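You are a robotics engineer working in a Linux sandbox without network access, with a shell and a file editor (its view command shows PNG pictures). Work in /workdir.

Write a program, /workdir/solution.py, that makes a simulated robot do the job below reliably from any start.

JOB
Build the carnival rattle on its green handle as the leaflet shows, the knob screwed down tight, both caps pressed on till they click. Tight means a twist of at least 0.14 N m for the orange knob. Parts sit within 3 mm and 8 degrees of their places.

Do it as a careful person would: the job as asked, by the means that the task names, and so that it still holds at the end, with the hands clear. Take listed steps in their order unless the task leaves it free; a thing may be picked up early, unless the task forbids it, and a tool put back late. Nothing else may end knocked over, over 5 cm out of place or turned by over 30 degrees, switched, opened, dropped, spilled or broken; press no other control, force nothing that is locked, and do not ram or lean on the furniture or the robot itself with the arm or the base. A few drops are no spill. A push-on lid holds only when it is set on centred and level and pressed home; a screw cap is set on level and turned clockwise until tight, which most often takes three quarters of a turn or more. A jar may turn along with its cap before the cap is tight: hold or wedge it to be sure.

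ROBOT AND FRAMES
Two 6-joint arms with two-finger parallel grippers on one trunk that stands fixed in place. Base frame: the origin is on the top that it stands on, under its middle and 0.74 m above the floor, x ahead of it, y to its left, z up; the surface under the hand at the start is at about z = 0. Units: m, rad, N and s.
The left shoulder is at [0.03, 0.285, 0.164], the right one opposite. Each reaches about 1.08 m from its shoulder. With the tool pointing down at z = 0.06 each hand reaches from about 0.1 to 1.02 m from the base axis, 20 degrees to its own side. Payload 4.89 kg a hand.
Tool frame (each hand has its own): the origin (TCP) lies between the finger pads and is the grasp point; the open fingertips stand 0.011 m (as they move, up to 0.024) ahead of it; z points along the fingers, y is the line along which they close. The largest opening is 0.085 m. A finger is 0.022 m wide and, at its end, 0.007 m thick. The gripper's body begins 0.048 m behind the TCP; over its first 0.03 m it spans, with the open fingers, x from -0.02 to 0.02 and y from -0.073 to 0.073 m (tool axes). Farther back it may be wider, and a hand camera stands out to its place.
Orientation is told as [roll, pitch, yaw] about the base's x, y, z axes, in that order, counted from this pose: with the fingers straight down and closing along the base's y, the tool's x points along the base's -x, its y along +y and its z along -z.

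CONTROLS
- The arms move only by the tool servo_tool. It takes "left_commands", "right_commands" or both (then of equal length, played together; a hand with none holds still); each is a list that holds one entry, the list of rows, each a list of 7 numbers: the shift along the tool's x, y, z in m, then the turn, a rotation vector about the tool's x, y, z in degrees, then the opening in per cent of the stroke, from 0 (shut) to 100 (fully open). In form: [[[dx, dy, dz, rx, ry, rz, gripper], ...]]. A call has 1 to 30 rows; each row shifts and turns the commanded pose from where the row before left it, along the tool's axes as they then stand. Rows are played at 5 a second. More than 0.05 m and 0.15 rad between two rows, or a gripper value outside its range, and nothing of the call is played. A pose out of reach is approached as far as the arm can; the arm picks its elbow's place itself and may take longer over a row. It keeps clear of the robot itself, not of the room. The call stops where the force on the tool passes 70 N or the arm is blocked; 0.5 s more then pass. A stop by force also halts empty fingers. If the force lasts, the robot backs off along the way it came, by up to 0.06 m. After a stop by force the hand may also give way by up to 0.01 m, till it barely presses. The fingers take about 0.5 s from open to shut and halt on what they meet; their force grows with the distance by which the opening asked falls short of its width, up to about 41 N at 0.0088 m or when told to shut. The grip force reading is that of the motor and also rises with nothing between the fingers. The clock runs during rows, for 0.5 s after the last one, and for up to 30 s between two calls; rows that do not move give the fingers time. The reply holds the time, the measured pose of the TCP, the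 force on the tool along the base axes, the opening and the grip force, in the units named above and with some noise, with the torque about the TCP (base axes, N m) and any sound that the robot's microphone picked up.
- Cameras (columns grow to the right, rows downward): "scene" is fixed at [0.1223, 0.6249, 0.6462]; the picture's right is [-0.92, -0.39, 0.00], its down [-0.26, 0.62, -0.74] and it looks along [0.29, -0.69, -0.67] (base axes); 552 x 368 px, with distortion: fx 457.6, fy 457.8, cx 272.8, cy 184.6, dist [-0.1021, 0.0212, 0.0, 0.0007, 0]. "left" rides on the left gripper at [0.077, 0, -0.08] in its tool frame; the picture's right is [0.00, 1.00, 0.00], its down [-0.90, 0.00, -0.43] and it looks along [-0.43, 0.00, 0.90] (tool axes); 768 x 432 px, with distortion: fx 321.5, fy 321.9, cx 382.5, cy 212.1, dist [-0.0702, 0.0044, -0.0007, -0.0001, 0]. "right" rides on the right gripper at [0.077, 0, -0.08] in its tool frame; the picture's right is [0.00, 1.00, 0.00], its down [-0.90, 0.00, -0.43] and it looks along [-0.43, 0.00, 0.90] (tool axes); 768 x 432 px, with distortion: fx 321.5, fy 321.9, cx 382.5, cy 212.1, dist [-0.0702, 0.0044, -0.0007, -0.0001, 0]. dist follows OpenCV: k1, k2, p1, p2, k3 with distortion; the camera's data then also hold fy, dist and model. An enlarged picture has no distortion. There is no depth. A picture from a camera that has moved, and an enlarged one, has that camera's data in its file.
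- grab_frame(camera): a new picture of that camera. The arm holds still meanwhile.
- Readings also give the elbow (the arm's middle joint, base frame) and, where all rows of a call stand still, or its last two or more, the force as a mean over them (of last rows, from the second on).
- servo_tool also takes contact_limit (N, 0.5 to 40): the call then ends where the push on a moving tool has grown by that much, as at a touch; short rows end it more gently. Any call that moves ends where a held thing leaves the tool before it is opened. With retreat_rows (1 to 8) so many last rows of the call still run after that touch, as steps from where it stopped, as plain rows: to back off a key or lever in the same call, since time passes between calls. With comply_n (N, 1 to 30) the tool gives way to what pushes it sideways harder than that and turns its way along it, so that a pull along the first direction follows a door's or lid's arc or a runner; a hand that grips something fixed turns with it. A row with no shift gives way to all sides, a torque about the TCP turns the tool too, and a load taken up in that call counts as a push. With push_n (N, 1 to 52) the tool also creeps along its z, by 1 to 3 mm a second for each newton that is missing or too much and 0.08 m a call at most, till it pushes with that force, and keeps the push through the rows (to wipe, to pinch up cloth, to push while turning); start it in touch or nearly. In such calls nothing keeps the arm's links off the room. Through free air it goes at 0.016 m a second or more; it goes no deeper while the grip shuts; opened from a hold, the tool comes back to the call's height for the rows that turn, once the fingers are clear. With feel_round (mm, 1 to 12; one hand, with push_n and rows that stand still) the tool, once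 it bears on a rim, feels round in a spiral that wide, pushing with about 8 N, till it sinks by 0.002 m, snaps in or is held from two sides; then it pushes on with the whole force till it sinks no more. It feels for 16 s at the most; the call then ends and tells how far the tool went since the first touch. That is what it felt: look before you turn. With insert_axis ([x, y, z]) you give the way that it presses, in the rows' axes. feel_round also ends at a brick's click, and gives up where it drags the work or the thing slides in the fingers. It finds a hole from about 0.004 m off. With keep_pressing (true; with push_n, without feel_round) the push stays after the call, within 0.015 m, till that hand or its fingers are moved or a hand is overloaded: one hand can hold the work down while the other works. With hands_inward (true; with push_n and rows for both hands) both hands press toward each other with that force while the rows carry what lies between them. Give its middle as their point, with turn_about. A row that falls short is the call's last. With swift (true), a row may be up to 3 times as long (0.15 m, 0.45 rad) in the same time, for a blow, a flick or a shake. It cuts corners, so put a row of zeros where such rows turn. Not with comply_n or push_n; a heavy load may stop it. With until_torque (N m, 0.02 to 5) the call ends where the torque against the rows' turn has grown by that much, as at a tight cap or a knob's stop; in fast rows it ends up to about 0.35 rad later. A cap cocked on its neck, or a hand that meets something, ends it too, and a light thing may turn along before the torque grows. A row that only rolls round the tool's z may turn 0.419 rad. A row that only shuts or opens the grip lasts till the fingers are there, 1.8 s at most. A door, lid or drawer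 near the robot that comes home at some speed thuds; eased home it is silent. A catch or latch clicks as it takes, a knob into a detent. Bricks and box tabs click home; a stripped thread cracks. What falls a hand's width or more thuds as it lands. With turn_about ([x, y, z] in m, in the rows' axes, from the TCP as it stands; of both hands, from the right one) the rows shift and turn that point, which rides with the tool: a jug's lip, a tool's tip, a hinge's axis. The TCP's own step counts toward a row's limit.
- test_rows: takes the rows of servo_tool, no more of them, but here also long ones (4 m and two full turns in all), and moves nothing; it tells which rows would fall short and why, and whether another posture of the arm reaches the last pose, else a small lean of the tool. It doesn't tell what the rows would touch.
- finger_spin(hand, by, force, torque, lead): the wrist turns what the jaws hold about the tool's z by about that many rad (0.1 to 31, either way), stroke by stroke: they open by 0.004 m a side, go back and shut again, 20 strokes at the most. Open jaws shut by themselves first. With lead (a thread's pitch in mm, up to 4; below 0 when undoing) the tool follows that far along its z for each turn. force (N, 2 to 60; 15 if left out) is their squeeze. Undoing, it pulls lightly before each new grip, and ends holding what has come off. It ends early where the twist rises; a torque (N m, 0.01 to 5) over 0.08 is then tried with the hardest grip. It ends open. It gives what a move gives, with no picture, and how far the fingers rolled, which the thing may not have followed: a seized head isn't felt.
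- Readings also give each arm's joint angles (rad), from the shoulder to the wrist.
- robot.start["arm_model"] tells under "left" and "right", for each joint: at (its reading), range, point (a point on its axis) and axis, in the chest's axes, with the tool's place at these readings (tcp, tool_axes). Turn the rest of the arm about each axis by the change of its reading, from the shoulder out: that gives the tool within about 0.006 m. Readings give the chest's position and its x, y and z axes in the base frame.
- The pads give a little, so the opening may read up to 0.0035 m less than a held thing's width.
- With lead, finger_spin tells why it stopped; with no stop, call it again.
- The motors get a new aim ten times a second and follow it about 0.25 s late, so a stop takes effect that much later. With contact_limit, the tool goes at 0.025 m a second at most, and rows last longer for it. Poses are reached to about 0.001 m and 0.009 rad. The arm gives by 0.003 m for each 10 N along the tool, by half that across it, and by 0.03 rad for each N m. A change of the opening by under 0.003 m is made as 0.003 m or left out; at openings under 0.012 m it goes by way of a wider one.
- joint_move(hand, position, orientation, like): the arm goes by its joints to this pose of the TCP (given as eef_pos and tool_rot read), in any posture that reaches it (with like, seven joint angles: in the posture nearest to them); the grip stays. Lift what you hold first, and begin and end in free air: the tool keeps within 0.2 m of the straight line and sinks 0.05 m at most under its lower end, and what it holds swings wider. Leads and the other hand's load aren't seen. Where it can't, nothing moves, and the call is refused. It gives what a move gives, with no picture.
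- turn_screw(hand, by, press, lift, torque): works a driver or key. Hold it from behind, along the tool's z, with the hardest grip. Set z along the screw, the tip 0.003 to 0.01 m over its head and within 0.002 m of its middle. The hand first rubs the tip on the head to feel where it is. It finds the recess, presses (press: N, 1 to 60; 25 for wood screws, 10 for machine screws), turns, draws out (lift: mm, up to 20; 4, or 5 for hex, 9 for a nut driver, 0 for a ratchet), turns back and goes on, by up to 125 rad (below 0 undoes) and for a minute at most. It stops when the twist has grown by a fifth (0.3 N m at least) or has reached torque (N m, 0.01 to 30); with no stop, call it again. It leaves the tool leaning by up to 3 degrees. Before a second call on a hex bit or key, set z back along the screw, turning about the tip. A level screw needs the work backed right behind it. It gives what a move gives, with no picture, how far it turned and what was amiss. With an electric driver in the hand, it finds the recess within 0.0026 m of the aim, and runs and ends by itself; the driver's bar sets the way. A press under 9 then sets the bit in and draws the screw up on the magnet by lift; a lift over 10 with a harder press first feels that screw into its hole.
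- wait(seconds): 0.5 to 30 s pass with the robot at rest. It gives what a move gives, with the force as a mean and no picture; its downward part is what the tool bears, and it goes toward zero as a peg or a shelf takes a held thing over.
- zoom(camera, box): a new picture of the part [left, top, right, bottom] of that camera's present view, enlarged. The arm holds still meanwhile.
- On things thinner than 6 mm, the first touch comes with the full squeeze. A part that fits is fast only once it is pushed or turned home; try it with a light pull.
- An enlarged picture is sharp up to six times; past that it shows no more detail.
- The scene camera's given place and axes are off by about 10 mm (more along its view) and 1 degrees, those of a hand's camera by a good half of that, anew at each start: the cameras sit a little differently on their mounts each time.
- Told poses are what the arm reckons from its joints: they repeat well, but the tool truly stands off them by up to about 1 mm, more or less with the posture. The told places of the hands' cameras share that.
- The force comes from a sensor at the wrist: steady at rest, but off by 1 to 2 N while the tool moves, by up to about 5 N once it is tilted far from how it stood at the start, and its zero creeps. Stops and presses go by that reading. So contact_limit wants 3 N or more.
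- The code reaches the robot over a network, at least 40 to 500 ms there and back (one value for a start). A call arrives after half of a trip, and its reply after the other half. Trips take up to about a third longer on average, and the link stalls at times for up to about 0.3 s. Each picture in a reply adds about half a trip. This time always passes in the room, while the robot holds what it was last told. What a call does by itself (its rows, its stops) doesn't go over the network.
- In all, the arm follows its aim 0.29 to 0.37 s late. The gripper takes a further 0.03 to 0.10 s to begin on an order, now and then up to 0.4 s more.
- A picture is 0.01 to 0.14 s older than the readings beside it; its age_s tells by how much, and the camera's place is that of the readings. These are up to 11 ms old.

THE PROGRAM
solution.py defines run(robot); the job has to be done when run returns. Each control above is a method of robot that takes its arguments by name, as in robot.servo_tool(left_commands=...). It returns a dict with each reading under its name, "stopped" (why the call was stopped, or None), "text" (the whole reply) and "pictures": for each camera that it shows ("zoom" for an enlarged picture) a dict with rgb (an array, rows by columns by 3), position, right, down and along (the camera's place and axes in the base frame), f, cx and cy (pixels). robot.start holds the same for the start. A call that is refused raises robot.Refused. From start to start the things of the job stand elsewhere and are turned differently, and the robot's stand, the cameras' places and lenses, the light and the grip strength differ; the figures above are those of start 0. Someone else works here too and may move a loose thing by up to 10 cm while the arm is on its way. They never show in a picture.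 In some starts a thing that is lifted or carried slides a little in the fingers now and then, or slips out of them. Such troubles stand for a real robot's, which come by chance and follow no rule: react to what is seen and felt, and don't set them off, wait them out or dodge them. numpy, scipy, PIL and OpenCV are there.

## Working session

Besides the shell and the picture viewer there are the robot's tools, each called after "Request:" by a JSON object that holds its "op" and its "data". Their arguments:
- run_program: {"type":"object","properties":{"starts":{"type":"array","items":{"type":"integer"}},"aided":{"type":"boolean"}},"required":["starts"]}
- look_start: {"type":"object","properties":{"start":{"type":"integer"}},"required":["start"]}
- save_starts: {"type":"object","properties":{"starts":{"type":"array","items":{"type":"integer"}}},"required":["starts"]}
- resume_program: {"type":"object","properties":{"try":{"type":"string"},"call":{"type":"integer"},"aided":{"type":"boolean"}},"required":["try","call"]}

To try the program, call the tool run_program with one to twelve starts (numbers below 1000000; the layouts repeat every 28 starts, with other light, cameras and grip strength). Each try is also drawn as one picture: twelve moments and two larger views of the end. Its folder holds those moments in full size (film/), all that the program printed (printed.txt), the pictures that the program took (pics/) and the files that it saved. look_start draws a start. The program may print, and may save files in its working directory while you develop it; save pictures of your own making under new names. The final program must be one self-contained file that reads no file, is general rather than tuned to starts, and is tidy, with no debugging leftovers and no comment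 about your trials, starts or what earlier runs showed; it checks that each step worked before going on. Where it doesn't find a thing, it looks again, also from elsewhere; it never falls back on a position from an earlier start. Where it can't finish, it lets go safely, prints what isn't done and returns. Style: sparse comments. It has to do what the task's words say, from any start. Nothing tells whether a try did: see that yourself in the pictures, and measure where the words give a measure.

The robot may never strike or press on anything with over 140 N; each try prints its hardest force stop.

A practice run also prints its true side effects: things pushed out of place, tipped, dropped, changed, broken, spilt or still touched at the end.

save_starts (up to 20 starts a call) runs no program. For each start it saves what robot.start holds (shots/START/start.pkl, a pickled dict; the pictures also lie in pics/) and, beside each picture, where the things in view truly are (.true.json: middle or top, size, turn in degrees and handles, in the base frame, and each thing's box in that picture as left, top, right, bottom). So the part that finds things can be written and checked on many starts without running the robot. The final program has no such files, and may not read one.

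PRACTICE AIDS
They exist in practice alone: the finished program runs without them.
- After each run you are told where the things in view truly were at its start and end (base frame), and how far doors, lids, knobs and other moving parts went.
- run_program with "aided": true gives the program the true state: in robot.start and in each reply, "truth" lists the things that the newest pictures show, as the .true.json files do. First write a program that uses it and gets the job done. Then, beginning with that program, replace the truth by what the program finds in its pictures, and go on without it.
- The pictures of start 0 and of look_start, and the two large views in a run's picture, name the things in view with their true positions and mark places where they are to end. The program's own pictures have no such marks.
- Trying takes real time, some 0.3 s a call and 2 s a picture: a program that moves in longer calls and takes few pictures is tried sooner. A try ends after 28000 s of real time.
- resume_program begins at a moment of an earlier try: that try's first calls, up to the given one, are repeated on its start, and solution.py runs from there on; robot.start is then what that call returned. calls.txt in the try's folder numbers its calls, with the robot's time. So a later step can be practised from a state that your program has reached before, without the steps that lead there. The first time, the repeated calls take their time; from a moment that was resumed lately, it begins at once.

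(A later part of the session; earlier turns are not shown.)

```bash
cd /workdir && cat src/e_bench.py
```

```text
# ---------------------------------------------------------------- what stands where

# Where the camera goes to look for parts, and the corners of the area that is searched, in the rig frame.
LOOKOUTS = [(0.05, 0.06, 0.40), (0.20, 0.11, 0.38), (-0.12, 0.11, 0.38), (0.06, -0.03, 0.36), (0.06, 0.15, 0.40)]
AREA = np.array([(-0.42, -0.2), (0.48, 0.24)])
BOARD_SPOTS = [(x, y, BOARD_TOP) for x in np.linspace(-0.2, 0.3, 11) for y in np.linspace(-0.05, 0.1, 4)]


def blobs(view, like, z, least, most):
    """Patches of a picture by their area on the level z, largest first: (middle, heading of the long side)."""
    count, labels, stats, _ = cv2.connectedComponentsWithStats((like > 0.5).astype(np.uint8))
    pixel = ((view.T[2, 3] - z) / view.f) ** 2
    found = []
    for k in 1 + np.argsort(-stats[1:, 4]):
        if least < stats[k, 4] * pixel < most:
            P = view.onto(np.argwhere(labels == k)[:, ::-1], z)
            long = np.linalg.eigh(np.cov(P[:, :2].T))[1][:, 1]
            found.append((P.mean(0), np.arctan2(long[1], long[0])))
    return found


def dark_on_wood(view, rig):
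    """Whether a picture has the post's dark top and the board's brown where this pose of the rig puts them."""
    uv = view.project(apply(rig, BOARD_SPOTS + [(0.118, 0, 0.096)]))
    colours, seen = sample(view.smooth, uv[:, None])[:, 0], view.inside(uv)
    if not seen[-1] or seen.mean() < 0.6:
        return False
    red, _, blue = np.median(colours[seen], 0)
    return red > 1.25 * blue and colours[-1, 0] < 0.75 * red


def pale_wood(view, rig):
    """The pixels that are a little yellower and paler than the board."""
    uv = view.project(apply(rig, BOARD_SPOTS))
    hue, strength, _ = cv2.split(view.hsv - np.median(sample(view.hsv, uv[view.inside(uv), None])[:, 0], 0))
    like = ((np.abs(hue - 7) < 4) & (np.abs(strength + 0.04) < 0.09)).astype(np.uint8)
    return cv2.morphologyEx(cv2.medianBlur(like, 3), cv2.MORPH_OPEN, np.ones((3, 3)))


def level_sigma(part):
    return [4 * MM, 4 * MM, 0.6 * MM, 0.3 * DEG, 0.3 * DEG, 1e-4 if part.turns > 12 else 6 * DEG]


def right_way_up(view, part, T):
    """Whether the end that faces the camera shows a dark hole just if it should."""
    facing = unit(view.T[:3, 3] - T[:3, 3]) @ T[:3, 2]
    if not part.blind_hole or abs(facing) < 0.6:
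        return True
    z = np.sign(facing) * part.shape.hi[2]
    P = apply(T, [np.c_[circle(d * MM), np.full(32, z)] for d in (3, 9.5)])
    middle, around = np.median(sample(view.smooth, view.project(P)).sum(2), 1)
    return view.hidden(P[0]).any() or (middle < 0.72 * around) == (facing < 0)


class Bench:
    """Finds the rig and the parts with the hand cameras and keeps track of them."""

    def __init__(self, robot):
        self.robot = robot
        self.left, self.right = Arm(robot, 'left'), Arm(robot, 'right')
        self.arm = self.rig = None
        self.spindle, self.post = Thing(HANDLE), Thing(POST)
        self.parts = kit()
        self.blue, self.cog, self.block, self.tongue, self.checked, self.washer, self.knob, *self.caps = self.parts
        self.chance = np.random.default_rng(0)

    def things(self, *but):
        known = [t for t in [self.spindle, self.post] + self.parts if t.T is not None and t not in but]
        return [(HOLDERS, self.rig), (STAND, self.rig)] + [(t.shape, t.T) for t in known]

    def beyond(self, P):
        """How far the points lie outside the board's outline."""
        Q = apply(inv(self.rig), P)[..., :2]
        return np.maximum(Q - BOARD.hi[:2], BOARD.lo[:2] - Q).max(-1)

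    def floor(self, P):
        return self.rig[2, 3] + BOARD_TOP * (self.beyond(P) < 2 * MM)

    def hand(self, T=None):
        arm = self.arm
        T = arm.T if T is None else T
        return [(hand_shape(round(arm.width / MM)), T)] + ([(arm.part.shape, T @ arm.held)] if arm.part else [])

    def room(self, P, things):
        """The least distance of the points from the things, counted up to 8 mm; negative if too low or too far out."""
        Q = apply(inv(self.rig), P)
        reach = max([BOARD.hi[1] + 0.015] + [apply(inv(self.rig) @ p.T, p.shape.corners)[:, 1].max() + 3 * MM
                                             for p in self.parts if p.T is not None])
        leaflet = (Q[:, 2] < 0.28) & (Q[:, 1] > reach + 0.5 * Q[:, 2])
        if leaflet.any() or Q[:, 2].min() < MM or BOARD.distance(Q).min() < MM:
            return -1.0
        return gap_to(things, P[Q[:, 2] < 0.18])

    def picture(self, points=None, *but):
        view = self.arm.view(points)
        view.screens = self.hand() + (self.things(*but) + [(BOARD_CORE, self.rig)] if self.rig is not None else [])
        return view

    def sight(self, T, points, screens):
        """The share of the points that the camera would see with the tool at T."""
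        camera = T @ self.arm.mount
        Q = apply(inv(camera), points)
        seen = np.all(np.abs(Q[:, :2]) < Q[:, 2:] * [1.1, 0.62], 1)
        for shape, S in screens:
            seen &= ~shape.blocks(apply(inv(S), points), apply(inv(S), camera[:3, 3]))
        return seen.mean()

    def other(self, arm):
        return self.left if arm is self.right else self.right

    def use(self, arm):
        if arm is not self.arm:
            self.other(arm).travel(self.other(arm).rest)
            self.arm = arm

    def nearer(self, point, slack=0.04):
        return self.left if point[1] > (-slack if self.arm is self.left else slack) else self.right

    def looking_down(self, eye):
        R = tool_rotation(0, Y * 22 * DEG)
        return pose(eye - R @ self.arm.mount[:3, 3], R)

    def look_down_from(self, eye):
        self.arm.grip = 100.0
        self.arm.attempt(*self.arm.route(self.arm.aim, self.looking_down(eye)))

    def find_rig(self):
        for eye in ((0.28, -0.03, 0.44), (0.25, -0.15, 0.44), (0.25, 0.12, 0.44), (0.42, 0, 0.48)):
            self.look_down_from(np.array(eye))
            view = self.picture()
            found = []
            for at, _ in blobs(view, view.tint('green'), 0.09, 5e-5, 3e-3)[:8]:
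                guesses = [pose(at * [1, 1, 0], yaw=a * DEG) for a in range(0, 360, 4)]
                guesses = [T for T in guesses if not view.hidden(apply(T, RIG.corners)).any()]
                found += [refine([view], RIG, T, [0.01, 0.01, 0.01, 0.01, 0.01, 0.05], (4, 3, 3))
                          for _, T in search(view, RIG, guesses, 0.025)[:3]]
            T, share = max((f for f in found if dark_on_wood(view, f[0])), key=lambda f: f[1], default=(None, 0))
            if share > 0.6:
                self.rig = self.spindle.T = self.post.T = pose(T[:3, 3] * [1, 1, 0], yaw=yaw_of(T))
                return
        raise Trouble('the stand with the handle was not found')

    def calibrate(self):
        """Finds how the camera sits on this hand, and the rig's place, from pictures of the rig."""
        arm, s = self.arm, self.arm.side
        middle = np.array([0.06, 0, 0.06])
        stations = [((0.03, 0, 0.15), 0, (0, 0)), ((0, 0, 0.15), 90 * s, (0, 0)),
                    ((0.04, 0.03 * s, 0.2), 0, (-20 * s, 10)), ((0.04, 0, 0.15), -45 * s, (0, 25)),
                    ((0, 0, 0.15), -90 * s, (0, 0))]
        shots = []
        arm.open(STROKE)
        for lift in (0, 0.03):
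            for at, heading, lean in stations:
                R = tool_rotation(heading * DEG, np.r_[lean, 0] * DEG)
                arm.attempt(*arm.route(arm.aim, pose(apply(self.rig, middle) + at + UP * lift, R)))
                view = arm.view(apply(self.rig, corners(middle, (0.095, 0.035, 0.05))))
                view.screens = self.hand() + [(HANDLE, self.rig)]
                guesses = [nudged(self.rig, np.r_[0, 0, dz, 0, 0, a * DEG]) for dz in (-0.01, 0, 0.01) for a in (-1.5, 0, 1.5)]
                fits = [refine([view], RIG, T, [0.02] * 3 + [0.04] * 3, (10, 8, 5, 4, 3, 3))
                        for _, T in search(view, RIG, guesses, 0.03)[:3]]
                T, share = max(fits, key=lambda f: f[1], default=(None, 0))
                if share > 0.75:
                    shots.append((arm.T, inv(view.T) @ T @ pose(middle)))
            if len(shots) < 5:
                continue

            def mount(x):
                return arm.mount @ pose(x[:3], rotv(x[3:6]))

            def rig(x):
                return pose(self.rig[:3, 3] * [1, 1, 0] + x[6:9], yaw=yaw_of(self.rig) + x[9])

            def misfit(x):
                apart = [offset(T @ mount(x) @ seen, rig(x) @ pose(middle)) * [1, 1, 1, 0.1, 0.1, 0.1] for T, seen in shots]
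                return np.r_[np.ravel(apart), 0.4 * (x[8] - 0.3 * MM), 0.02 * x[:3], 0.01 * x[3:6]] / MM

            fit = least_squares(misfit, np.zeros(10), x_scale=MM, loss='soft_l1', f_scale=0.3)
            if np.median(np.abs(fit.fun)) < 0.4:
                arm.mount = mount(fit.x)
                self.rig = self.spindle.T = self.post.T = rig(fit.x)
                return
        raise Trouble(f'the {arm.name} camera could not be calibrated')

    def surroundings(self, part, T, radius):
        size = part.shape.corners if part.long else corners(0, part.radius)
        return np.vstack([corners(P, radius * np.array([1, 1, 0])) for P in apply(T, size)])

    def plausible(self, part, T):
        P = apply(T, part.shape.points[::3])
        return (P[:, 2] - self.floor(P) * (self.beyond(P) < -3 * MM)).min() > -4 * MM and \
            gap_to(self.things(part)[1:], P) > -2.9 * MM

    def propped(self, part, T):
        P = apply(T, part.shape.points[::3])
        return gap_to(self.things(part), P) < 4 * MM or np.ptp(self.floor(P)) > 0

    def shown(self, views, part, T):
        hidden = min(view.hidden(apply(T, part.shape.points)).mean() for view in views)
        return hidden < 0.75 and self.plausible(part, T) and all(right_way_up(view, part, T) for view in views)

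    def glance(self, part, guesses, radius, best=0.6):
        """Looks for the part near the guesses, at their height, from where the camera is."""
        view = self.picture(self.surroundings(part, guesses[0], radius), part)
        part.T = None
        for _, T in search(view, part.shape, guesses, radius)[:6]:
            T, share = refine([view], part.shape, T, level_sigma(part), (12, 8, 5, 3, 3))
            if share > best and self.shown([view], part, T):
                part.T, best = T, share
            if best > 0.9:
                break
        return part.T is not None

    def two_views(self, part, T, radius):
        """Enlarged pictures of a place from two sides from which little hides it."""
        self.use(self.nearer(T[:3, 3], 0.15))
        things, points = self.things(part) + [(BOARD_CORE, self.rig)], apply(T, part.shape.points[::5])
        worth = {}
        for k, r in product(range(8), (0.07, 0.12)):
            eye = np.r_[T[:2, 3] + circle(2 * r, n=8)[k], 0.33]
            S = self.looking_down(eye)
            if self.room(apply(S, hand_points(85, True)), []) > 0 and eye[0] > 0.17:
                worth[tuple(eye)] = self.sight(S, points, things + [(hand_shape(85), S)])
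        pairs = [(a, b) for a, b in combinations(worth, 2) if 0.12 < np.linalg.norm(np.subtract(a, b)) < 0.2]

        def merit(pair):
            crosswise = np.linalg.norm(np.cross(unit(np.subtract(*pair)), T[:3, 0]))
            return sum(map(worth.get, pair)) + 0.7 * part.long * min(crosswise, 0.8) + 0.1 * self.chance.random()

        views = []
        for eye in max(pairs, key=merit, default=()):
            self.look_down_from(np.array(eye))
            views.append(self.picture(self.surroundings(part, T, radius), part))
        return views

    def study(self, part, level, leaning, radius):
        """Fits the part to two pictures, from groups of guesses; the leaning ones serve if no level one fits well."""
        views = self.two_views(part, level[0][0], radius)
        eyes = [view.T[:3, 3] for view in views]
        part.T, best = None, 0.6
        for k, guesses in enumerate(level + leaning if views else []):
            if k >= len(level) and best > 0.8:
                break
            hits = [sum((search(view, part.shape, [G], radius) for view in views), []) for G in guesses]
            for (_, A), (_, B) in sorted((h for h in hits if len(h) == 2), key=lambda h: -h[0][0] - h[1][0])[:4]:
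                T = pose(meeting(eyes, [A[:3, 3], B[:3, 3]]), A[:3, :3])
                over = part.bottom(T) - self.floor(T[:3, 3])
                for lying in (False, True)[:1 + (k < len(level) and abs(over) < 0.012)]:
                    sigma = level_sigma(part) if lying else [3 * MM] * 3 + [6 * DEG] * 3
                    F, share = refine(views, part.shape, shifted(T, -UP * over * lying), sigma, (14, 10, 7, 5, 3, 3))
                    if lying:
                        F, share = shifted(F, UP * (self.floor(T[:3, 3]) - part.bottom(F))), share + 0.07
                    if share > best and (lying or self.propped(part, F)) and self.shown(views, part, F):
                        part.T, best = F, share
        return part.T is not None

    def rests(self, part, at, heading):
        """Groups of poses in which the part may lie at a place: the level ones, upright first, and leaning ones."""
        ways = [pose()] + part.sides
        if part.long:
            headings = [heading + np.add.outer([0, 180], [0, -2, 2, -4, 4]).ravel() * DEG] * len(ways)
            slants = [rotv(UP * (heading + a * DEG)) @ rotv(Y * pitch * DEG)
                      for a in np.add.outer([0, 180], range(-9, 10, 3)).ravel() for pitch in (-36, -26, -17, -8, 8, 17, 26, 36)]
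            leaning = [[pose(at, R) @ way for R in slants] for way in ways[:2]]
        else:
            headings = [np.arange(0, 360 / (part.turns if abs(way[2, 2]) > 0.9 else 1), 7.5) * DEG for way in ways]
            leaning = [[pose(at, rotv(np.r_[lean, 0]) @ rotv(UP * a)) @ way for a in turns[::2] for lean in circle(48 * DEG, n=6)]
                       for way, turns in zip(ways, headings)]
        return [[pose(at, yaw=a) @ way for a in turns] for way, turns in zip(ways, headings)], leaning

    def landing(self, part, eye, through):
        """Where on a ray the part would lie, and whether on some thing rather than on the board or the table."""
        ray = eye + np.outer(np.arange(0.17, -0.002, -MM) - eye[2], (through - eye) / (through - eye)[2])
        free = np.all([shape.distance(apply(inv(T), ray)) > 0 for shape, T in self.things()], 0)
        met = np.argmin(free & (ray[:, 2] > self.floor(ray)))
        return ray[max(0, met + round(1.3 * part.shape.lo[2] / MM))], not free[met]

    def patches(self, view, part):
        """Places in a wide picture that have the part's colour, each with its heading."""
        like = view.tint(part.colour) if part.colour else pale_wood(view, self.rig)
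        area = np.prod(np.sort(part.shape.hi - part.shape.lo)[1:])
        if part is self.checked:
            like = cv2.morphologyEx(like, cv2.MORPH_CLOSE, np.ones((9, 9)))
        found = []
        for at, heading in blobs(view, like, 0.02, 0.15 * area, 5 * area):
            at, on_thing = self.landing(part, view.T[:3, 3], at)
            local = apply(inv(self.rig), at)[:2]
            if np.all((local > AREA[0]) & (local < AREA[1])) and (part.fell is not None or not on_thing):
                found.append((on_thing, len(found), at, heading))
        return [hint[2:] for hint in sorted(found)[:3]]

    def outlines(self, view, part):
        """Places in a wide picture that show the outline of the part lying flat, each with its heading."""
        way, reach = part.sides[0] if part is self.tongue else pose(), 0.07 if part.long else 0.035
        tiles = apply(self.rig, [(x, y, 0) for x, y in product(*[np.arange(a + reach, b, 1.8 * reach) for a, b in AREA.T])])
        tiles[:, 2] = self.floor(tiles)
        plates = [p.T for p in (self.blue, self.checked) if p.T is not None]
        tiles = np.vstack([tiles] + [apply(T, [(x, 0, 0.003) for x in (-0.05, 0, 0.05)]) for T in plates])
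        guesses = [pose(P - UP * part.bottom(way), yaw=a * DEG) @ way
                   for P in tiles for a in range(0, 180, 3 if part.long else 180)]
        view.screens, found = [], []
        for _, T in search(view, part.shape, guesses, reach):
            if all(np.linalg.norm(T[:3, 3] - at) > reach / 2 for at, _ in found) and self.plausible(part, T):
                found.append((T[:3, 3], yaw_of(T)))
            if len(found) == 3:
                break
        return found

    def spot(self, view, part):
        """Looks for the part from where a wide picture was taken; returns the places that need a closer look."""
        if part.home is not None:
            home = self.rig @ part.home
            if self.sight(self.arm.T, apply(home, part.shape.points), self.hand()) < 0.7 and part.fell is None:
                return []
            if self.glance(part, [home], 6 * MM):
                return []
        hints = [] if part is self.washer else self.patches(view, part)
        if part.home is not None and not hints:
            hints = self.outlines(view, part)
        if part.fell is not None:
            under = self.landing(part, part.fell[:3, 3] + UP, part.fell[:3, 3])[0], yaw_of(part.fell)
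            return hints[:1] + [under] + hints[1:]
        for at, heading in hints:
            if part is not self.tongue and not -6 * MM < self.beyond(at) < part.radius:
                upright = self.rests(part, np.r_[at[:2], self.floor(at) - part.shape.lo[2]], heading)[0][0]
                if self.glance(part, upright, 0.012 + part.radius / 10, 0.8):
                    return []
        return hints

    def scan(self):
        """Looks from one place after another till every part is found."""
        for eye in LOOKOUTS:
            missing = sorted((p for p in self.parts if p.T is None), key=lambda p: -p.radius)
            if not missing:
                return
            eye = apply(self.rig, eye) + self.chance.uniform(-0.015, 0.015, 3)
            self.use(self.nearer(eye, 0.15))
            self.look_down_from(eye)
            wide = self.picture()
            for part, hints in [(p, self.spot(wide, p)) for p in missing]:
                any(self.study(part, *self.rests(part, *hint), 0.016 + part.radius / 3) for hint in hints)
```

```bash
cd /workdir && sed -n 1,330p src/f_job.py
```

```text
# ---------------------------------------------------------------- handling

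APPROACH = 0.07
STAND_OFF = 0.026
MOST_LEAN = 58 * DEG
TILTS = np.array([0, 6, -6, 10, -10, 14, -14, 21, -21, 32, -32, 45, -45, 55, -55]) * DEG
ROLLS = np.array([0, 8, -8]) * DEG
SLIDES = np.array([0, 2.5, -2.5, 5, -5, 8, -8]) * MM


@dataclass
class Plan:
    """The tool's pose in the part's frame as it comes (take) and once the pads have squared the part (grasp),
    the part's attitude (stance) and pose (goal) at the end, and how the other hand is to take it there (sequel)."""
    cost: float
    take: np.ndarray
    grasp: np.ndarray
    width: float
    opening: float = 0.0
    bite: float = 1.0
    stance: np.ndarray = None
    goal: np.ndarray = None
    sequel: 'Plan' = None


def square_on(grip, spare, A=pose()):
    G = A @ grip.frame @ pose(UP * (grip.depth - tip(grip.width)))
    return Plan(grip.cost, G, G, grip.width, grip.width + 2 * spare)


def upright(part, grasp):
    """The part's attitude for fitting, with a cost; None if the tool would lean too far."""
    S = FLIP if part.flips and grasp[2, 2] > 0 else pose()
    return S if angle((S @ grasp)[:3, 2], -UP) < 23 * DEG else None, 0.0


def righting(part, grasp):
    """As upright, or, to right a small part by a tumble, nearly upright or on its side."""
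    S = FLIP if part.flips and grasp[2, 2] > 0 else pose()
    lean = swing((S @ grasp)[:3, 2], -UP)
    size = angle((S @ grasp)[:3, 2], -UP)
    if size < (MOST_LEAN if part.long else 38 * DEG):
        return S, 0.0
    for tilt, cost in ((min(size - 38 * DEG, 24 * DEG), 0), (90 * DEG, 2)):
        if not part.long and abs(size - tilt) < MOST_LEAN:
            S = pose(R=rotv(lean * tilt / size)) @ S
            return shifted(S, UP * (part.shape.lo[2] - part.bottom(S))), cost + tilt
    return None, np.inf


def any_way(part, grasp):
    return pose(), 0.0


def onto(places):
    return lambda pick: [replace(pick, goal=place @ pick.stance) for place in places]


class Hands(Bench):
    """Plans grasps that touch nothing else, picks parts up and gets them out of awkward places."""

    def way_out(self, T):
        out = backed(T, APPROACH)
        return [T, backed(T, 0.02), backed(T, 0.045), out, shifted(out, UP * 0.035), shifted(out, UP * 0.07)]

    def way_room(self, T, opening, things):
        """The room of the hand at T and on its way out from there."""
        gap = 8 * MM
        for coarse, S in product((True, False), self.way_out(T)):
            if gap > 0:
                gap = min(gap, self.room(apply(S, hand_points(round(opening / MM), coarse)), things))
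        return gap

    def clearing(self, T, width, things, most):
        """How far over T the hand has room to let go, and that room; None if it is more than most."""
        for lift in np.arange(0.3 * MM, most, MM):
            gap = self.way_room(shifted(T, UP * lift), width + 8 * MM, things)
            if gap > MM:
                return lift, gap
        return None

    def grasps(self, part, stance):
        """All ways to lay the pads on the part's faces with the fingertips clear of what it lies on."""
        bottom = part.bottom(part.T)
        for grip, tilt, roll in product(part.grips, TILTS, ROLLS[:1 if part.long else 3]):
            F = part.T @ grip.frame
            turn = tilt + np.round(np.arctan2(-F[2, 0], -F[2, 2]) / (np.pi / 2)) * np.pi / 2
            square = grip.frame @ pose(R=rotv(Y * turn))
            rolled = square @ pose(R=rotv(X * roll))
            T = part.T @ rolled
            S, base = stance(part, square)
            if S is None or abs(F[2, 1]) > 0.6 or T[2, 2] > -np.cos(MOST_LEAN):
                continue
            base += grip.cost + 2 * abs(tilt) + 12 * abs(roll) + self.arm.awkward(T)
            face, full = grip.face @ rotv(Y * turn), max(grip.depth, 5 * MM * abs(np.sin(turn)))
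            for slide in SLIDES:
                ends = apply(T, corners((slide, 0, full), (0.011, grip.width / 2 + 0.011, 0)))
                backs = [max(0, (floor + 1.6 * MM - ends[:, 2]).max() / -T[2, 2]) for floor in (self.floor(ends), bottom)]
                for back in backs[:1 + (backs[1] > backs[0] + MM)]:
                    bite = full - back - face[np.abs(face[:, 0] - slide) < 9.5 * MM, 2].min(initial=1)
                    if bite > min(3.5 * MM, 0.4 * np.ptp(grip.face[:, 2])):
                        tcp = pose((slide, 0, full - back - tip(grip.width)))
                        cost = base + 50 * abs(slide) + max(0, 1 - bite / (6.5 * MM)) * 2
                        yield Plan(cost, rolled @ tcp, square @ tcp, grip.width, bite=bite, stance=S)

    def picks(self, part, things, stance, most=24):
        """The best ways to take hold of the part where it lies."""
        points, plans = part.shape.points[::4], []
        for plan in sorted(self.grasps(part, stance), key=lambda p: p.cost):
            if len(plans) >= most and plan.cost > min(p.cost for p in plans):
                break
            T, load = part.T @ plan.take, apply(inv(plan.grasp), points)
            gap, spare = max((self.way_room(T, plan.width + 2 * spare, things) + spare, spare) for spare in (5 * MM, 2.5 * MM))
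            gap -= spare
            if (gap > 0.8 * MM and hand_shape(round(plan.width / MM) + 3).distance(load).min() > 0
                    and all(gap_to(things, apply(S, load)) > -1.4 * MM for S in self.way_out(T)[1:])):
                seen = self.sight(backed(T, STAND_OFF), apply(T, load[::2]), things)
                plan.cost += (13 * MM - gap - spare) / (8 * MM) + (gap < 2 * MM) + 1 - seen
                plan.opening = plan.width + 2 * spare
                plans.append(plan)
        return sorted(plans, key=lambda p: p.cost)[:most]

    def arms_for(self, part):
        """Puts the arm nearer to the part to use, then the other one."""
        first = self.nearer(part.T[:3, 3])
        for arm in (first, self.other(first)):
            self.use(arm)
            yield arm

    def plan(self, part, stance, ends, drop=8 * MM):
        """The best way to bring the part to one of the goals that ends(pick) offers, or None."""
        things, held = self.things(part), self.arm.part is part
        for arm in [self.arm] if held else self.arms_for(part):
            picks = ([Plan(0, None, inv(arm.held), arm.width, stance=stance(part, inv(arm.held))[0])] if held
                     else self.picks(part, things, stance))
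            pairs = [replace(end, cost=end.cost + arm.awkward(end.goal @ end.grasp))
                     for pick in picks if pick.stance is not None for end in ends(pick)]
            plans = []
            for plan in sorted(pairs, key=lambda p: p.cost):
                clear = len(plans) < 30 and self.clearing(plan.goal @ plan.grasp, plan.width, things, drop)
                if clear:
                    plans.append(replace(plan, cost=plan.cost + 150 * clear[0] + 1 - clear[1] / (8 * MM)))
            for plan in sorted(plans, key=lambda p: p.cost):
                put, way = plan.goal @ plan.grasp, [arm.aim]
                if not held:
                    out = backed(part.T @ plan.take, APPROACH)
                    way = arm.route(arm.aim, out) + [part.T @ plan.take, out]
                if arm.reaches(way + arm.route(way[-1], shifted(put, UP * APPROACH)) + [put]):
                    return plan
        return None

    def grasp(self, part, plan, look=True):
        """Closes the fingers on the part, after a last look at it."""
        arm = self.arm
        arm.grip = 100 * plan.opening / STROKE
        arm.travel(backed(part.T @ plan.take, APPROACH), gently=True)
        arm.exit = arm.aim[:3, 3]
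        arm.move(backed(part.T @ plan.take, STAND_OFF), step=5 * MM, contact_limit=6)
        if look and self.sight(arm.T, apply(part.T, part.shape.points), self.hand() + self.things(part)) > 0.3:
            known = part.T
            if not self.glance(part, [known], 5 * MM, 0.5):
                part.T = known
                raise Trouble(f'the {part.name} is no longer where it was')
        T = part.T @ plan.take
        arm.settle(backed(T, STAND_OFF), np.zeros((1, 3)), 0.6 * MM)
        if not arm.attempt(T, step=3 * MM, contact_limit=6) and (T - arm.T)[:3, 3] @ T[:3, 2] > 1.5 * MM:
            raise Trouble(f'the fingers met something beside the {part.name}')
        if plan.bite < 3 * MM:
            arm.skim(tip(plan.width) - tip(plan.opening) + 0.6 * MM)
        arm.open(0)
        if not max(plan.width - 4 * MM, 1.2 * MM) < arm.width < plan.width + 2.5 * MM:
            arm.open(plan.opening)
            raise Trouble(f'the fingers did not get the {part.name}')

    def carry(self, part, plan):
        arm = self.arm
        arm.part, arm.held, part.T = part, inv(plan.grasp) @ plan.take @ inv(arm.T) @ part.T, None

    def bring(self, part, *purpose):
        """Picks the part up, unless it is held, in a way that serves the purpose; returns the plan or None."""
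        plan = self.plan(part, *purpose)
        if plan and self.arm.part is None:
            self.grasp(part, plan)
            self.carry(part, plan)
            self.arm.withdraw()
        return plan

    def measure_hold(self):
        """Sees how the part sits in the fingers."""
        arm, part = self.arm, self.arm.part
        shape = part.shape
        view = arm.view(apply(arm.T @ arm.held, corners((shape.lo + shape.hi) / 2, (shape.hi - shape.lo) / 2 + 7 * MM)))
        view.screens = self.hand()[:1]
        sigma = [0.7 * MM, MM, 4 * MM, DEG, 4 * DEG, 1e-4 if part.turns > 12 else 2 * DEG]
        slides = [(0, 0, MM)] + list(product((0, 5, 10), (0, 4, -4, 9, -9, 15, -15, 22, -22, 30, -30), [8 * MM]))
        best, best_score = None, 0.5
        for sunk, pitch, radius in slides:
            for _, T in search(view, shape, [arm.T @ nudged(arm.held, np.r_[UP * sunk * MM, Y * pitch * DEG])], radius):
                x, share = align([view], shape, lambda x, k: arm.T @ nudged(arm.held, x), sigma, (14, 10, 6, 4, 3, 3),
                                 offset(inv(arm.T) @ T, arm.held))
                score = share - min(0.25, 0.01 * np.abs(x[[0, 2, 4]]) @ (4 / MM, 1 / MM, 1 / DEG))
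                if score > best_score:
                    best, best_score = nudged(arm.held, x), score
            if best_score > 0.85:
                break
        if best is None:
            raise Trouble(f'the {part.name} is not seen in the fingers')
        arm.held = best

    def release(self):
        arm = self.arm
        arm.part.T, arm.part = arm.T @ arm.held, None
        arm.exit = backed(arm.aim, APPROACH)[:3, 3]
        arm.withdraw()

    def to_come(self, parts):
        return [(p.shape, self.rig @ p.seat) for p in parts]

    def free_places(self, part):
        """Upright poses of the part on the board with room all round."""
        if part.long:
            return [self.rig @ part.home @ turned(UP, a) for a in (0, 180)]
        grid = np.array([(x, y, BOARD_TOP) for x in np.arange(-0.2, 0.31, 0.01) for y in np.arange(-0.02, 0.131, 0.01)])
        P = apply(self.rig, grid)
        gap = np.minimum(0.045, -self.beyond(P) - part.radius)
        for shape, T in self.things(part) + self.to_come(self.parts):
            for z, wide in ((0.01, 0), (0.006, 0), (0.044, 0.02), (0.09, 0.035)):
                d = shape.distance(apply(inv(T), P + UP * z))
                gap = np.minimum(gap, d - part.radius - wide * (apply(T, shape.corners)[:, 2].max() > 0.05))
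        worth = gap - 0.03 * np.linalg.norm(P - (self.arm.T if part.T is None else part.T)[:3, 3], axis=1)
        best = np.argmax(worth)
        second = np.argmax(worth - (np.linalg.norm(P - P[best], axis=1) < 0.08))
        return [pose(P[k] - UP * part.shape.lo[2], yaw=a * DEG) for k in (best, second) for a in range(0, 360, 30)
                if k == best or gap[k] > min(0.03, 0.8 * gap[best])]

    def set_aside(self, part):
        """Moves a part to a free place, upright or a step nearer to upright; tells whether there was a way."""
        plan = self.bring(part, righting, onto(self.free_places(part)))
        if plan is None:
            return False
        arm = self.arm
        arm.travel(arm.raised(plan.goal @ plan.grasp))
        with suppress(Trouble):
            self.measure_hold()
        T = plan.goal @ inv(arm.held)
        lift, _ = self.clearing(T, arm.width, self.things(), 0.015) or (0, 0)
        arm.travel(shifted(T, UP * (lift + 0.008)), gently=True)
        arm.lower(T[2, 3] + lift, 5)
        self.release()
        part.fell = None
        if part.tilt(part.T) > 5 * DEG or part.T[2, 3] > plan.goal[2, 3] + 2.5 * MM:
            part.fell, part.T = part.T, None
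        return True

    def make_room(self, part):
        """Sets a close neighbour aside."""
        near = [p for p in self.parts if p is not part and p.T is not None and not (p.placed or p.long or self.arm.part)
                and part.shape.distance(apply(inv(part.T), p.T[:3, 3])) < 0.05]
        return any(self.set_aside(p) for p in near)

    def offers(self, part, pick):
        """Poses in which to hold the part out so that the other hand gets a grasp fit for building."""
        side, meeting_point = self.arm.side, np.array([self.rig[0, 3] + 0.09, 0, 0.27])
        giver = [(hand_shape(round(pick.width / MM) + 8, 8), pick.grasp)]
        for grip, A in product(part.grips, part.alike):
            sequel = square_on(grip, 9 * MM, A)
            a, b = pick.grasp[:3, 2], sequel.take[:3, 2]
            half = angle(a, b) / 2
            if half < 35 * DEG or upright(part, sequel.take)[0] is None:
                continue
            if gap_to(giver, apply(sequel.take, hand_points(round(sequel.opening / MM)))) > 7 * MM:
                axes = [(0, s * np.sin(half), -np.cos(half)) for s in (-side, side)] + [-X]
                R = Rotation.align_vectors(axes, [a, b, pick.grasp[:3, 0]], [1, 1, 0.1])[0].as_matrix()
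                goal = pose(meeting_point, R)
                cost = pick.cost + sequel.cost + self.other(self.arm).awkward(goal @ sequel.take)
                yield replace(pick, cost=cost + part.misses * self.chance.random(), goal=goal, sequel=sequel)

    def hand_over(self, part):
        """Passes a long part that lies the wrong way from one hand to the other; tells whether there was a way."""
        plan = part.long and self.bring(part, any_way, lambda pick: self.offers(part, pick))
        if not plan:
            return False
        giver, taker = self.arm, self.other(self.arm)
        giver.travel(plan.goal @ plan.grasp)
        self.measure_hold()
        self.arm, part.T = taker, giver.T @ giver.held
        try:
            self.grasp(part, plan.sequel, look=False)
        except Trouble:
            taker.withdraw()
            part.T, part.misses = None, part.misses + 1
            self.use(giver)
            raise
        self.carry(part, plan.sequel)
        giver.part, giver.exit, taker.exit = None, backed(giver.aim, APPROACH)[:3, 3], None
        giver.withdraw()
        giver.travel(giver.rest)
        return True

    def shifts(self, part, things):
        """Free ways along which to push the part, each with its worth: away from the rattle, but on the board."""
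        P = apply(part.T, part.shape.points[::4]) + UP * MM
        for way, length in product(np.c_[circle(2, n=24), np.zeros(24)] @ self.rig[:3, :3].T, (0.04, 0.07, 0.1)):
            path = np.vstack([P + way * s for s in np.arange(0.005, length + MM, 0.005)])
            if gap_to(things, path) > min(MM, gap_to(things, P) - MM) and np.all(self.floor(path) < path[:, 2] + 4 * MM):
                end = part.T[:3, 3] + way * length
                x, y, _ = apply(inv(self.rig), end)
                worth = min(np.hypot(x - np.clip(x, -0.02, 0.14), y), 0.11) - 0.2 * np.hypot(x - 0.06, y - 0.07)
                worth -= 2 * max(0, self.beyond(end) + 0.015) + part.long * 0.05 * abs(way @ part.T[:3, 1:3]).max()
                yield way, length, worth + 0.005 * self.chance.random()

    def sweeps(self, part):
        """Where the shut fingertips can start and end to push the part into the open, best first."""
        things, options = self.things(part), []
        P = apply(part.T, part.shape.points)
        tips = [(x, y, tip(0)) for x in np.linspace(-0.011, 0.011, 7) for y in np.linspace(-0.0076, 0.0076, 5)]
        for way, length, worth in self.shifts(part, things):
            across = np.cross(UP, way)
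            aside = (P - part.T[:3, 3]) @ across
            leans = [0 * way] + [axis * a * DEG for axis in (way, -way, across, -across) for a in (18, 30, 45)]
            for lean, k, off in product(leans, range(4), (0, 0.7, -0.7, 1.3, -1.3)):
                T = pose(R=tool_rotation(np.arctan2(way[1], way[0]) + k * np.pi / 2, lean))
                ends = apply(T, tips)
                low = ends[:, 2].min()
                start = part.T[:3, 3] + across * off * aside.max() + way * ((P - part.T[:3, 3]) @ way - 0.022).min()
                start[2] = self.floor(start) + 2 * MM
                T = shifted(T, start - np.r_[ends[ends[:, 2] < low + 0.6 * np.ptp(P[:, 2]), :2].mean(0), low])
                options.append((self.arm.awkward(T) + abs(off) - 40 * worth, T, way * (length + 0.012)))
```

```bash
cd /workdir && sed -n 331,570p src/f_job.py; cat dev/e_drop.py
```

```text
        for _, T, shift in sorted(options, key=lambda option: option[0]):
            if (all(self.way_room(shifted(T, shift * k), 0, things) > 0.8 * MM for k in (0.5, 0, 1, 0.25, 0.75))
                    and self.way_room(T, 0, [(part.shape, part.T)]) > 2 * MM):
                yield T, shift

    def sweep(self, part):
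        """Pushes a part that cannot be gripped where it lies into the open; tells whether there was a way."""
        for arm in [] if self.arm.part else self.arms_for(part):
            for T, shift in islice(self.sweeps(part), 25):
                if arm.reaches(arm.route(arm.aim, backed(T, APPROACH)) + [T, shifted(T, shift)]):
                    arm.grip = 0.0
                    arm.travel(backed(T, APPROACH), gently=True)
                    arm.exit = arm.aim[:3, 3]
                    arm.move(shifted(T, UP * 2 * MM), step=5 * MM, contact_limit=6)
                    arm.skim(0.4 * MM)
                    arm.attempt(shifted(arm.aim, shift), step=4 * MM, contact_limit=10)
                    arm.attempt(shifted(arm.T, UP * 2 * MM - unit(shift) * 4 * MM))
                    arm.exit = backed(arm.aim, APPROACH)[:3, 3]
                    arm.withdraw()
                    part.fell, part.T = shifted(part.T, shift), None
                    return True
        return False


# ---------------------------------------------------------------- building

TWIST = 0.25


class Job(Hands):
    def guides(self, part):
        """What the part goes onto, each with the x (rig frame) at which the two meet."""
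        if part is self.tongue:
            return [(self.block, 0.114), (self.spindle, 0)]
        if part is self.block or part in self.caps:
            return [(self.blue, 0.12)]
        return [(self.spindle, 0)] + {self.blue: [(self.post, 0.118)], self.checked: [(self.blue, 0.12)]}.get(part, [])

    def seat(self, part):
        guides, xs = zip(*self.guides(part))
        frames = [g.T @ inv(g.seat) for g in guides]
        marks = [apply(F, (x, 0, g.seat[2, 3] + g.shape.hi[2] - 8 * MM)) for F, x, g in zip(frames, xs, guides)]
        along = (marks[1] - marks[0]) / (xs[1] - xs[0]) if len(marks) > 1 else frames[0][:3, 0]
        fixed = slice(1 if part is self.blue else 2)
        anchor = pose((*np.mean(marks[fixed], 0)[:2], self.rig[2, 3]), yaw=np.arctan2(along[1], along[0]))
        return anchor @ shifted(part.seat, -X * np.mean(xs[fixed]))

    def in_place(self, part):
        if part.T is None:
            return False
        seat = self.seat(part)
        if part.turns >= 12:
            seat = pose(seat[:3, 3], yaw=yaw_of(part.T))
        high = 6 * MM if part is self.knob else 3.2 * MM
        for A in part.alike:
            miss = apply(part.T @ A, part.shape.corners * 0.8) - apply(seat, part.shape.corners * 0.8)
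            if np.abs(miss[:, :2]).max() < 2.8 * MM and -3 * MM < miss[:, 2].min() and miss[:, 2].max() < high:
                part.T = part.T @ A
                return True
        return False

    def sight_guide(self, part, guide):
        """With the tool turned as it will be, looks past the held part at what that goes onto."""
        arm = self.arm
        shape = PIN_TIPS if guide is self.blue and self.block.placed else guide.shape
        points = apply(guide.T, shape.points)
        points = points[points[:, 2] > points[:, 2].max() - 0.012][::3]
        T = arm.raised(self.seat(part) @ inv(arm.held))
        options = [shifted(T, T[:3, :3] @ (x, y, 0) * [1, 1, 0])
                   for x in (0, 0.03, -0.03, -0.06) for y in (0, 0.02, -0.02, 0.035, -0.035)]
        around = np.vstack([points + d * 2 * MM for d in (X, -X, Y, -Y)])
        arm.travel(max(options, key=lambda G: self.sight(G, around, self.hand(G)) - 2 * np.linalg.norm((G - T)[:3, 3])
                       + 0.05 * self.chance.random()))
        low = points * [1, 1, 0] + UP * 0.1
        view = self.picture(np.vstack([corners(P, 0.02) for P in np.vstack([points, low])[::5]]), guide)
        sigma = [MM, MM, 0.4 * MM, 0.2 * DEG, 0.2 * DEG, 0.2 * DEG if shape is PIN_TIPS else DEG]
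        starts = [guide.T] + [T for _, T in search(view, shape, [guide.T], 3 * MM)]
        T, share = max((refine([view], shape, T, sigma) for T in starts), key=lambda f: f[1])
        if share < 0.35:
            raise Trouble(f'the place for the {part.name} is not seen as it should be')
        guide.T = T

    def threaded(self, part):
        """How far over its seat the part may be let go without leaving its guide."""
        return min(8 * MM, part.entry - part.bottom(part.seat) - 2.2 * MM)

    def fetch(self, part):
        """Gets the part into the fingers in a way in which it can be fitted."""
        for _ in range(6):
            self.locate(part)
            seat = self.seat(part)
            places = [seat @ turned(UP, 360 * k / part.turns) for k in range(part.turns)]
            plan = self.bring(part, upright, onto(places), self.threaded(part))
            if plan:
                self.arm.held = self.arm.held @ inv(plan.goal) @ seat
                return
            if not (self.hand_over(part) or self.set_aside(part) or self.make_room(part) or self.sweep(part)):
                break
        raise Trouble(f'there is no way to take the {part.name}')

    def set_on(self, part):
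        """Lines the held part up with its guides, lowers it home and lets go."""
        arm = self.arm
        for guide, _ in self.guides(part):
            self.sight_guide(part, guide)
        self.measure_hold()
        feeling = self.chance.normal(0, 0.25 * MM * min(part.misses, 4), 3) * [1, 1, 0]
        T = shifted(self.seat(part), feeling) @ inv(arm.held)
        clear = self.clearing(T, arm.width, self.things(), self.threaded(part))
        if not clear:
            raise Trouble(f'the {part.name} has slid too far in the fingers')
        over = shifted(T, UP * (part.entry + 5 * MM - part.bottom(part.seat)))
        arm.move(shifted(over, UP * 0.015), over)
        ends = np.outer([-0.7, 0.7], X * part.shape.hi[0])
        arm.settle(over, apply(arm.held, ends), 0.25 * MM if part is self.tongue else 0.4 * MM)
        arm.exit, arm.sounds = arm.aim[:3, 3], ''
        arm.lower(T[2, 3] + clear[0], 5 if part is self.tongue else 8)
        if arm.T[2, 3] > T[2, 3] + clear[0] + part.proud and 'snap' not in arm.sounds:
            part.misses += 1
            raise Trouble(f'the {part.name} did not go on')
        self.release()
        part.clicked = 'snap' in arm.sounds

    def confirm(self, part):
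        for _ in range(2):
            seat = self.seat(part)
            guesses = [seat @ turned(UP, a) for a in ((0, 10, 20) if part is self.knob else (0,))]
            if self.study(part, [guesses], [], 5 * MM) and self.in_place(part):
                return
        part.fell = seat
        raise Trouble(f'the {part.name} is not seen in its place')

    def tighten(self, knob):
        plans = [square_on(grip, 5 * MM) for grip in knob.grips]
        knob.T = pose(knob.T[:3, 3], yaw=yaw_of(knob.T))
        self.grasp(knob, min(plans, key=lambda p: self.arm.awkward(knob.T @ p.take)))
        arm = self.arm
        arm.press(6, keep=True)
        for _ in range(3):
            stopped = arm.spin(31, TWIST)
            if stopped:
                break
        arm.withdraw()
        if 'torque' not in (stopped or ''):
            raise Trouble('the knob did not come tight')

    def press_home(self, cap):
        arm = self.arm
        T = pose(cap.T[:3, 3] + UP * (cap.shape.hi[2] + tip(0)), tool_rotation(-arm.side * np.pi / 2))
        arm.grip, arm.sounds = 0.0, ''
        arm.travel(shifted(T, UP * 0.008))
        arm.lower(T[2, 3] - 2 * MM, 5, MM)
        for force in (20, 35, 50):
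            arm.press(force)
            cap.clicked |= 'snap' in arm.sounds
            if cap.clicked:
                break
        arm.withdraw()
        if not cap.clicked:
            raise Trouble(f'the {cap.name} did not click')

    def fit(self, part):
        self.locate(part)
        if not part.placed and not self.in_place(part):
            self.fetch(part)
            self.set_on(part)
            self.confirm(part)
        part.placed = True
        if part is self.knob:
            self.tighten(part)
        elif part in self.caps:
            self.press_home(part)
        part.done = True

    def locate(self, part):
        if self.arm.part not in (None, part):
            self.set_aside(self.arm.part)
        if self.arm.part is None and part.T is None:
            self.scan()
        if self.arm.part is not part and (part.T is None or self.arm.part):
            raise Trouble(f'the {part.name} was not found')

    def clear_site(self, part):
        """Sets a part aside if the growing rattle would shut it in."""
        self.locate(part)
        earlier = self.parts[:self.parts.index(part)]
        things = self.things(part, *earlier) + self.to_come(earlier)
        picks = [] if self.arm.part else self.picks(part, things, upright, 1)
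        if not picks or picks[0].cost > 1.6:
            self.set_aside(part)

    def persist(self, step, *on, times=12):
        for _ in range(times):
            try:
                self.arm.withdraw()
                return step(*on)
            except (Trouble, self.robot.Refused) as why:
                print('Trying again:', why)
                for part in self.parts:
                    if not part.placed and self.arm.part is None:
                        part.T = None
        raise Trouble('too many tries')

    def build(self):
        self.use(self.right)
        self.find_rig()
        self.calibrate()
        self.use(self.left)
        self.calibrate()
        self.assemble()

    def assemble(self):
        for part in self.parts:
            if not part.long and not self.blue.placed:
                with suppress(Trouble):
                    self.persist(self.clear_site, part, times=3)
        for part in self.parts:
            if not part.done:
                self.persist(self.fit, part)

    def finish(self):
        arm = self.arm
        if arm.part and not self.set_aside(arm.part):
            arm.lower(0, 5)
            self.release()
        arm.travel(arm.rest)


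def run(robot):
    job = Job(robot)
    try:
        job.build()
    except (Trouble, robot.Refused) as why:
        print(f'Giving up ({why}). Not fitted:', ', '.join(p.name for p in job.parts if not p.done))
    with suppress(Trouble):
        job.persist(job.finish, times=3)

# ---- practice of drop recovery
_DROPS, _LEFT = {}, {}
_play = Arm.play
def _drop_play(self, rows, **options):
    part = self.part
    if part and part.name in _DROPS and not options:
        k = _DROPS[part.name]
        if k < len(rows) - 1:
            del _DROPS[part.name]
            rows = [list(r) for r in rows[:k + 2]] if k + 2 <= 30 else [[0] * 7] * 2
            for r in rows[-2:]: r[6] = min(100, 100 * (self.width + 0.005) / STROKE)
            self.read(self.robot.servo_tool(**{self.name + '_commands': [rows]}))
            _log('DROP', part.name, apply(inv(_STATE['job'].rig), self.T[:3, 3]) * 1e3)
            _print('dropped', part.name, 'at call', _STATE['n'], 'z', round(self.T[2, 3] * 1e3))
            return _play(self, self.still(3))
        _DROPS[part.name] -= len(rows)
    return _play(self, rows, **options)
Arm.play = _drop_play
_KEYS = dict(zip('blue cog block tongue checked washer knob first second'.split(), 'blue cog block tongue checked washer knob cap cap'.split()))
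def experiment(robot):
    rng = np.random.default_rng(int(robot.start['pictures']['scene']['rgb'].sum()) + DROP_SEED if 'scene' in robot.start.get('pictures', {}) else DROP_SEED)
    for p in kit():
        r = DROP_RATE.get(p.name, DROP_RATE[None]); _LEFT[p.name] = int(r) + (rng.random() < r % 1)
    _fetch, _fit = Job.fetch, Job.fit
    def fetch(self, part):
        _fetch(self, part)
        if _LEFT[part.name]:
            _LEFT[part.name] -= 1; _DROPS[part.name] = int(rng.integers(*DROP_ROWS))
    class Enough(Exception): pass
    def fit(self, part):
        _fit(self, part)
        if part.name == STOP_AFTER: raise Enough
    Job.fetch, Job.fit = fetch, fit
    inner = robot._r
    class Tap:
        start, Refused = inner.start, inner.Refused
        def __getattr__(s, name):
            def call(**k):
                r = getattr(inner, name)(**k)
                J = _STATE['job']
                if name == 'grab_frame' and J.rig is not None and 'truth' in r:
                    for p in J.parts:
                        if p.fell is not None and p.T is None:
                            for t in (r['truth']['things'] if isinstance(r['truth'], dict) and 'things' in r['truth'] else r['truth']):
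                                try:
                                    if _KEYS[p.name.split()[0]] in t['name'] and ('plate' in p.name) == ('plate' in t['name']):
                                        _log('TRUTH', t['name'], apply(inv(J.rig), t.get('centre', t.get('middle'))) * 1e3, {a: b for a, b in t.items() if a in ('yaw', 'tilt', 'foot_top_z')})
                                except Exception as e: _log('TRUTH?', repr(t)[:200])
                return r
            return call
    robot._r = Tap()
    with suppress(Enough):
        _run(robot)
DROP_SEED = 1
DROP_ROWS = (0, 8)
DROP_RATE = {None: 0, 'tongue': 3}
STOP_AFTER = 'tongue'
```

```bash
cd /workdir && diff src_v3/d_arm.py src/d_arm.py; diff src_v3/f_job.py src/f_job.py | head -120; ls runs | tail -20; cat dev/t3.py dev/s.sh dev/l.sh
```

```text
155a156,163
>     def skim(self, height):
>         """Feels for the surface just under the fingertips and rises that much over it."""
>         self.lower(self.T[2, 3] - 8 * MM, 4, MM)
>         z = self.T[2, 3] + height
>         for _ in range(4):
>             if self.T[2, 3] < z - 0.2 * MM:
>                 self.attempt(shifted(self.aim, UP * (z - self.T[2, 3])))
> 
171,172c171
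<             arm.lower(T[2, 3] - 4 * MM, 4, MM)
<             arm.move(shifted(arm.T, UP * (tip(plan.width) - tip(plan.opening) + 0.6 * MM)))
---
>             arm.skim(tip(plan.width) - tip(plan.opening) + 0.6 * MM)
279c278
<                 yield replace(pick, cost=cost, goal=goal, sequel=sequel)
---
>                 yield replace(pick, cost=cost + part.misses * self.chance.random(), goal=goal, sequel=sequel)
294c293
<             part.T = None
---
>             part.T, part.misses = None, part.misses + 1
318a318
>         tips = [(x, y, tip(0)) for x in np.linspace(-0.011, 0.011, 7) for y in np.linspace(-0.0076, 0.0076, 5)]
322,323c322,323
<             leans = [0 * way] + [axis * a * DEG for axis in (way, -way, across, -across) for a in (20, 38, 52)]
<             for lean, k, off in product(leans, range(4), (0, 0.7, -0.7)):
---
>             leans = [0 * way] + [axis * a * DEG for axis in (way, -way, across, -across) for a in (18, 30, 45)]
>             for lean, k, off in product(leans, range(4), (0, 0.7, -0.7, 1.3, -1.3)):
325c325,326
<                 ends = apply(T, corners((0, 0, tip(0)), (0.011, 0.0076, 0)))
---
>                 ends = apply(T, tips)
>                 low = ends[:, 2].min()
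328c329
<                 T = shifted(T, start - ends[ends[:, 2] < ends[:, 2].min() + MM].mean(0))
---
>                 T = shifted(T, start - np.r_[ends[ends[:, 2] < low + 0.6 * np.ptp(P[:, 2]), :2].mean(0), low])
344,345c345
<                     arm.lower(T[2, 3] - 5 * MM, 4, MM)
<                     arm.move(shifted(arm.T, UP * 1.2 * MM))
---
>                     arm.skim(0.4 * MM)
374c374,376
<         return pose((*marks[0][:2], self.rig[2, 3]), yaw=np.arctan2(along[1], along[0])) @ shifted(part.seat, -X * xs[0])
---
>         fixed = slice(1 if part is self.blue else 2)
>         anchor = pose((*np.mean(marks[fixed], 0)[:2], self.rig[2, 3]), yaw=np.arctan2(along[1], along[0]))
>         return anchor @ shifted(part.seat, -X * np.mean(xs[fixed]))
445c447
<         arm.lower(T[2, 3] + clear[0], 8)
---
>         arm.lower(T[2, 3] + clear[0], 5 if part is self.tongue else 8)
023_start23
023_start24
023_start25
023_start26
023_start27
024_start23
024_start24
024_start27
025_start0
025_start1
025_start3
025_start4
025_start7
025_start8
026_start10
026_start11
026_start12
026_start13
026_start14
026_start9
exec(open('/workdir/dev/plan1.py').read().split("if __name__")[0])
def prep(run,n):
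    J=job_at(load_run(run)['snaps'][n]);J.use=lambda a:setattr(J,'arm',a)
    for a in(J.left,J.right): a.reaches=lambda w:True
    return J
def show_drag(J,p):
    t=time.time()
    for arm in (J.right,J.left):
        J.arm=arm
        for T,s in islice(J.sweeps(p),2): print('  drag',arm.name,round(arm.heading(T)/DEG),round(angle(T[:3,2],-UP)/DEG),apply(inv(J.rig),T[:3,3])*1e3,s@J.rig[:3,:3]*1e3,f'{time.time()-t:.1f}s')
def show_over(J,p):
    t=time.time();pl=J.plan(p,any_way,lambda k:J.offers(p,k))
    print('  over',desc(J,p,pl),pl and (pl.grasp[:3,3]*1e3,pl.sequel.take[:3,3]*1e3,round(J.other(J.arm).heading(pl.goal@pl.sequel.take)/DEG)),f'{time.time()-t:.1f}s')
if __name__=='__main__':
    J=prep('023_start24',61);p=J.caps[1];J.arm=J.right;t=time.time()
    for pl in J.picks(p,J.things(p),righting,8):
        T=p.T@pl.take;print(round(pl.cost,2),round(J.arm.heading(T)/DEG),T[:3,2],round(np.linalg.norm(backed(T,.195)[:2,3]-J.arm.base[:2]),3),round(pl.bite*1e3,1))
    print(time.time()-t)
    J=prep('023_start24',447);show_drag(J,J.caps[1])
    J=prep('023_start23',197);p=J.tongue;print('edge tongue');show_over(J,p);show_drag(J,p)
    J=prep('023_start27',240);p=J.tongue;p.T=J.rig@pose((.1,-.0497,.0125))@p.sides[0];print('flat tongue');show_over(J,p);show_drag(J,p)
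    p.T=J.rig@pose((-.12,.1,.0125),yaw=.3)@p.sides[0];print('flat, open');show_over(J,p)
    p=J.checked;p.T=J.rig@p.home@FLIP;print('checked flipped');show_over(J,p)
    J=world(0);p=J.blue
    for S in p.sides[:3]:
        p.T=J.rig@shifted(pose((-.13,.05,0),yaw=.2)@S,UP*(.011-p.bottom(S)));J.cog.T=J.block.T=None;print('blue');show_over(J,p)
#!/bin/bash
grep -E "DROP|TRUTH|TROUBLE|\] study|\] plan |> (sweep)|\] held|passed its" runs/$1/log.txt | sed -n '/DROP/,$p' | grep -v "study .* None" | sed -e 's/array//g; s/  */ /g; s/thin wooden //; s/foot_top_z/z/; s/heading.lean//' | cut -c1-${2:-125} | awk '{k=$0; sub(/^\[[^]]*\]/,"",k); if (k!=p) print; p=k}'
#!/bin/bash
# run lo hi
awk -v lo=$2 -v hi=$3 '{n=substr($1,2)+0; if(n>=lo && n<=hi) print}' /workdir/runs/$1/log.txt | sed -e 's/array//g; s/  */ /g; s/\[ /[/g; s/contact_limit/cl/; s/; the commanded pose is now the measured one//g' | cut -c1-${4:-190}
```

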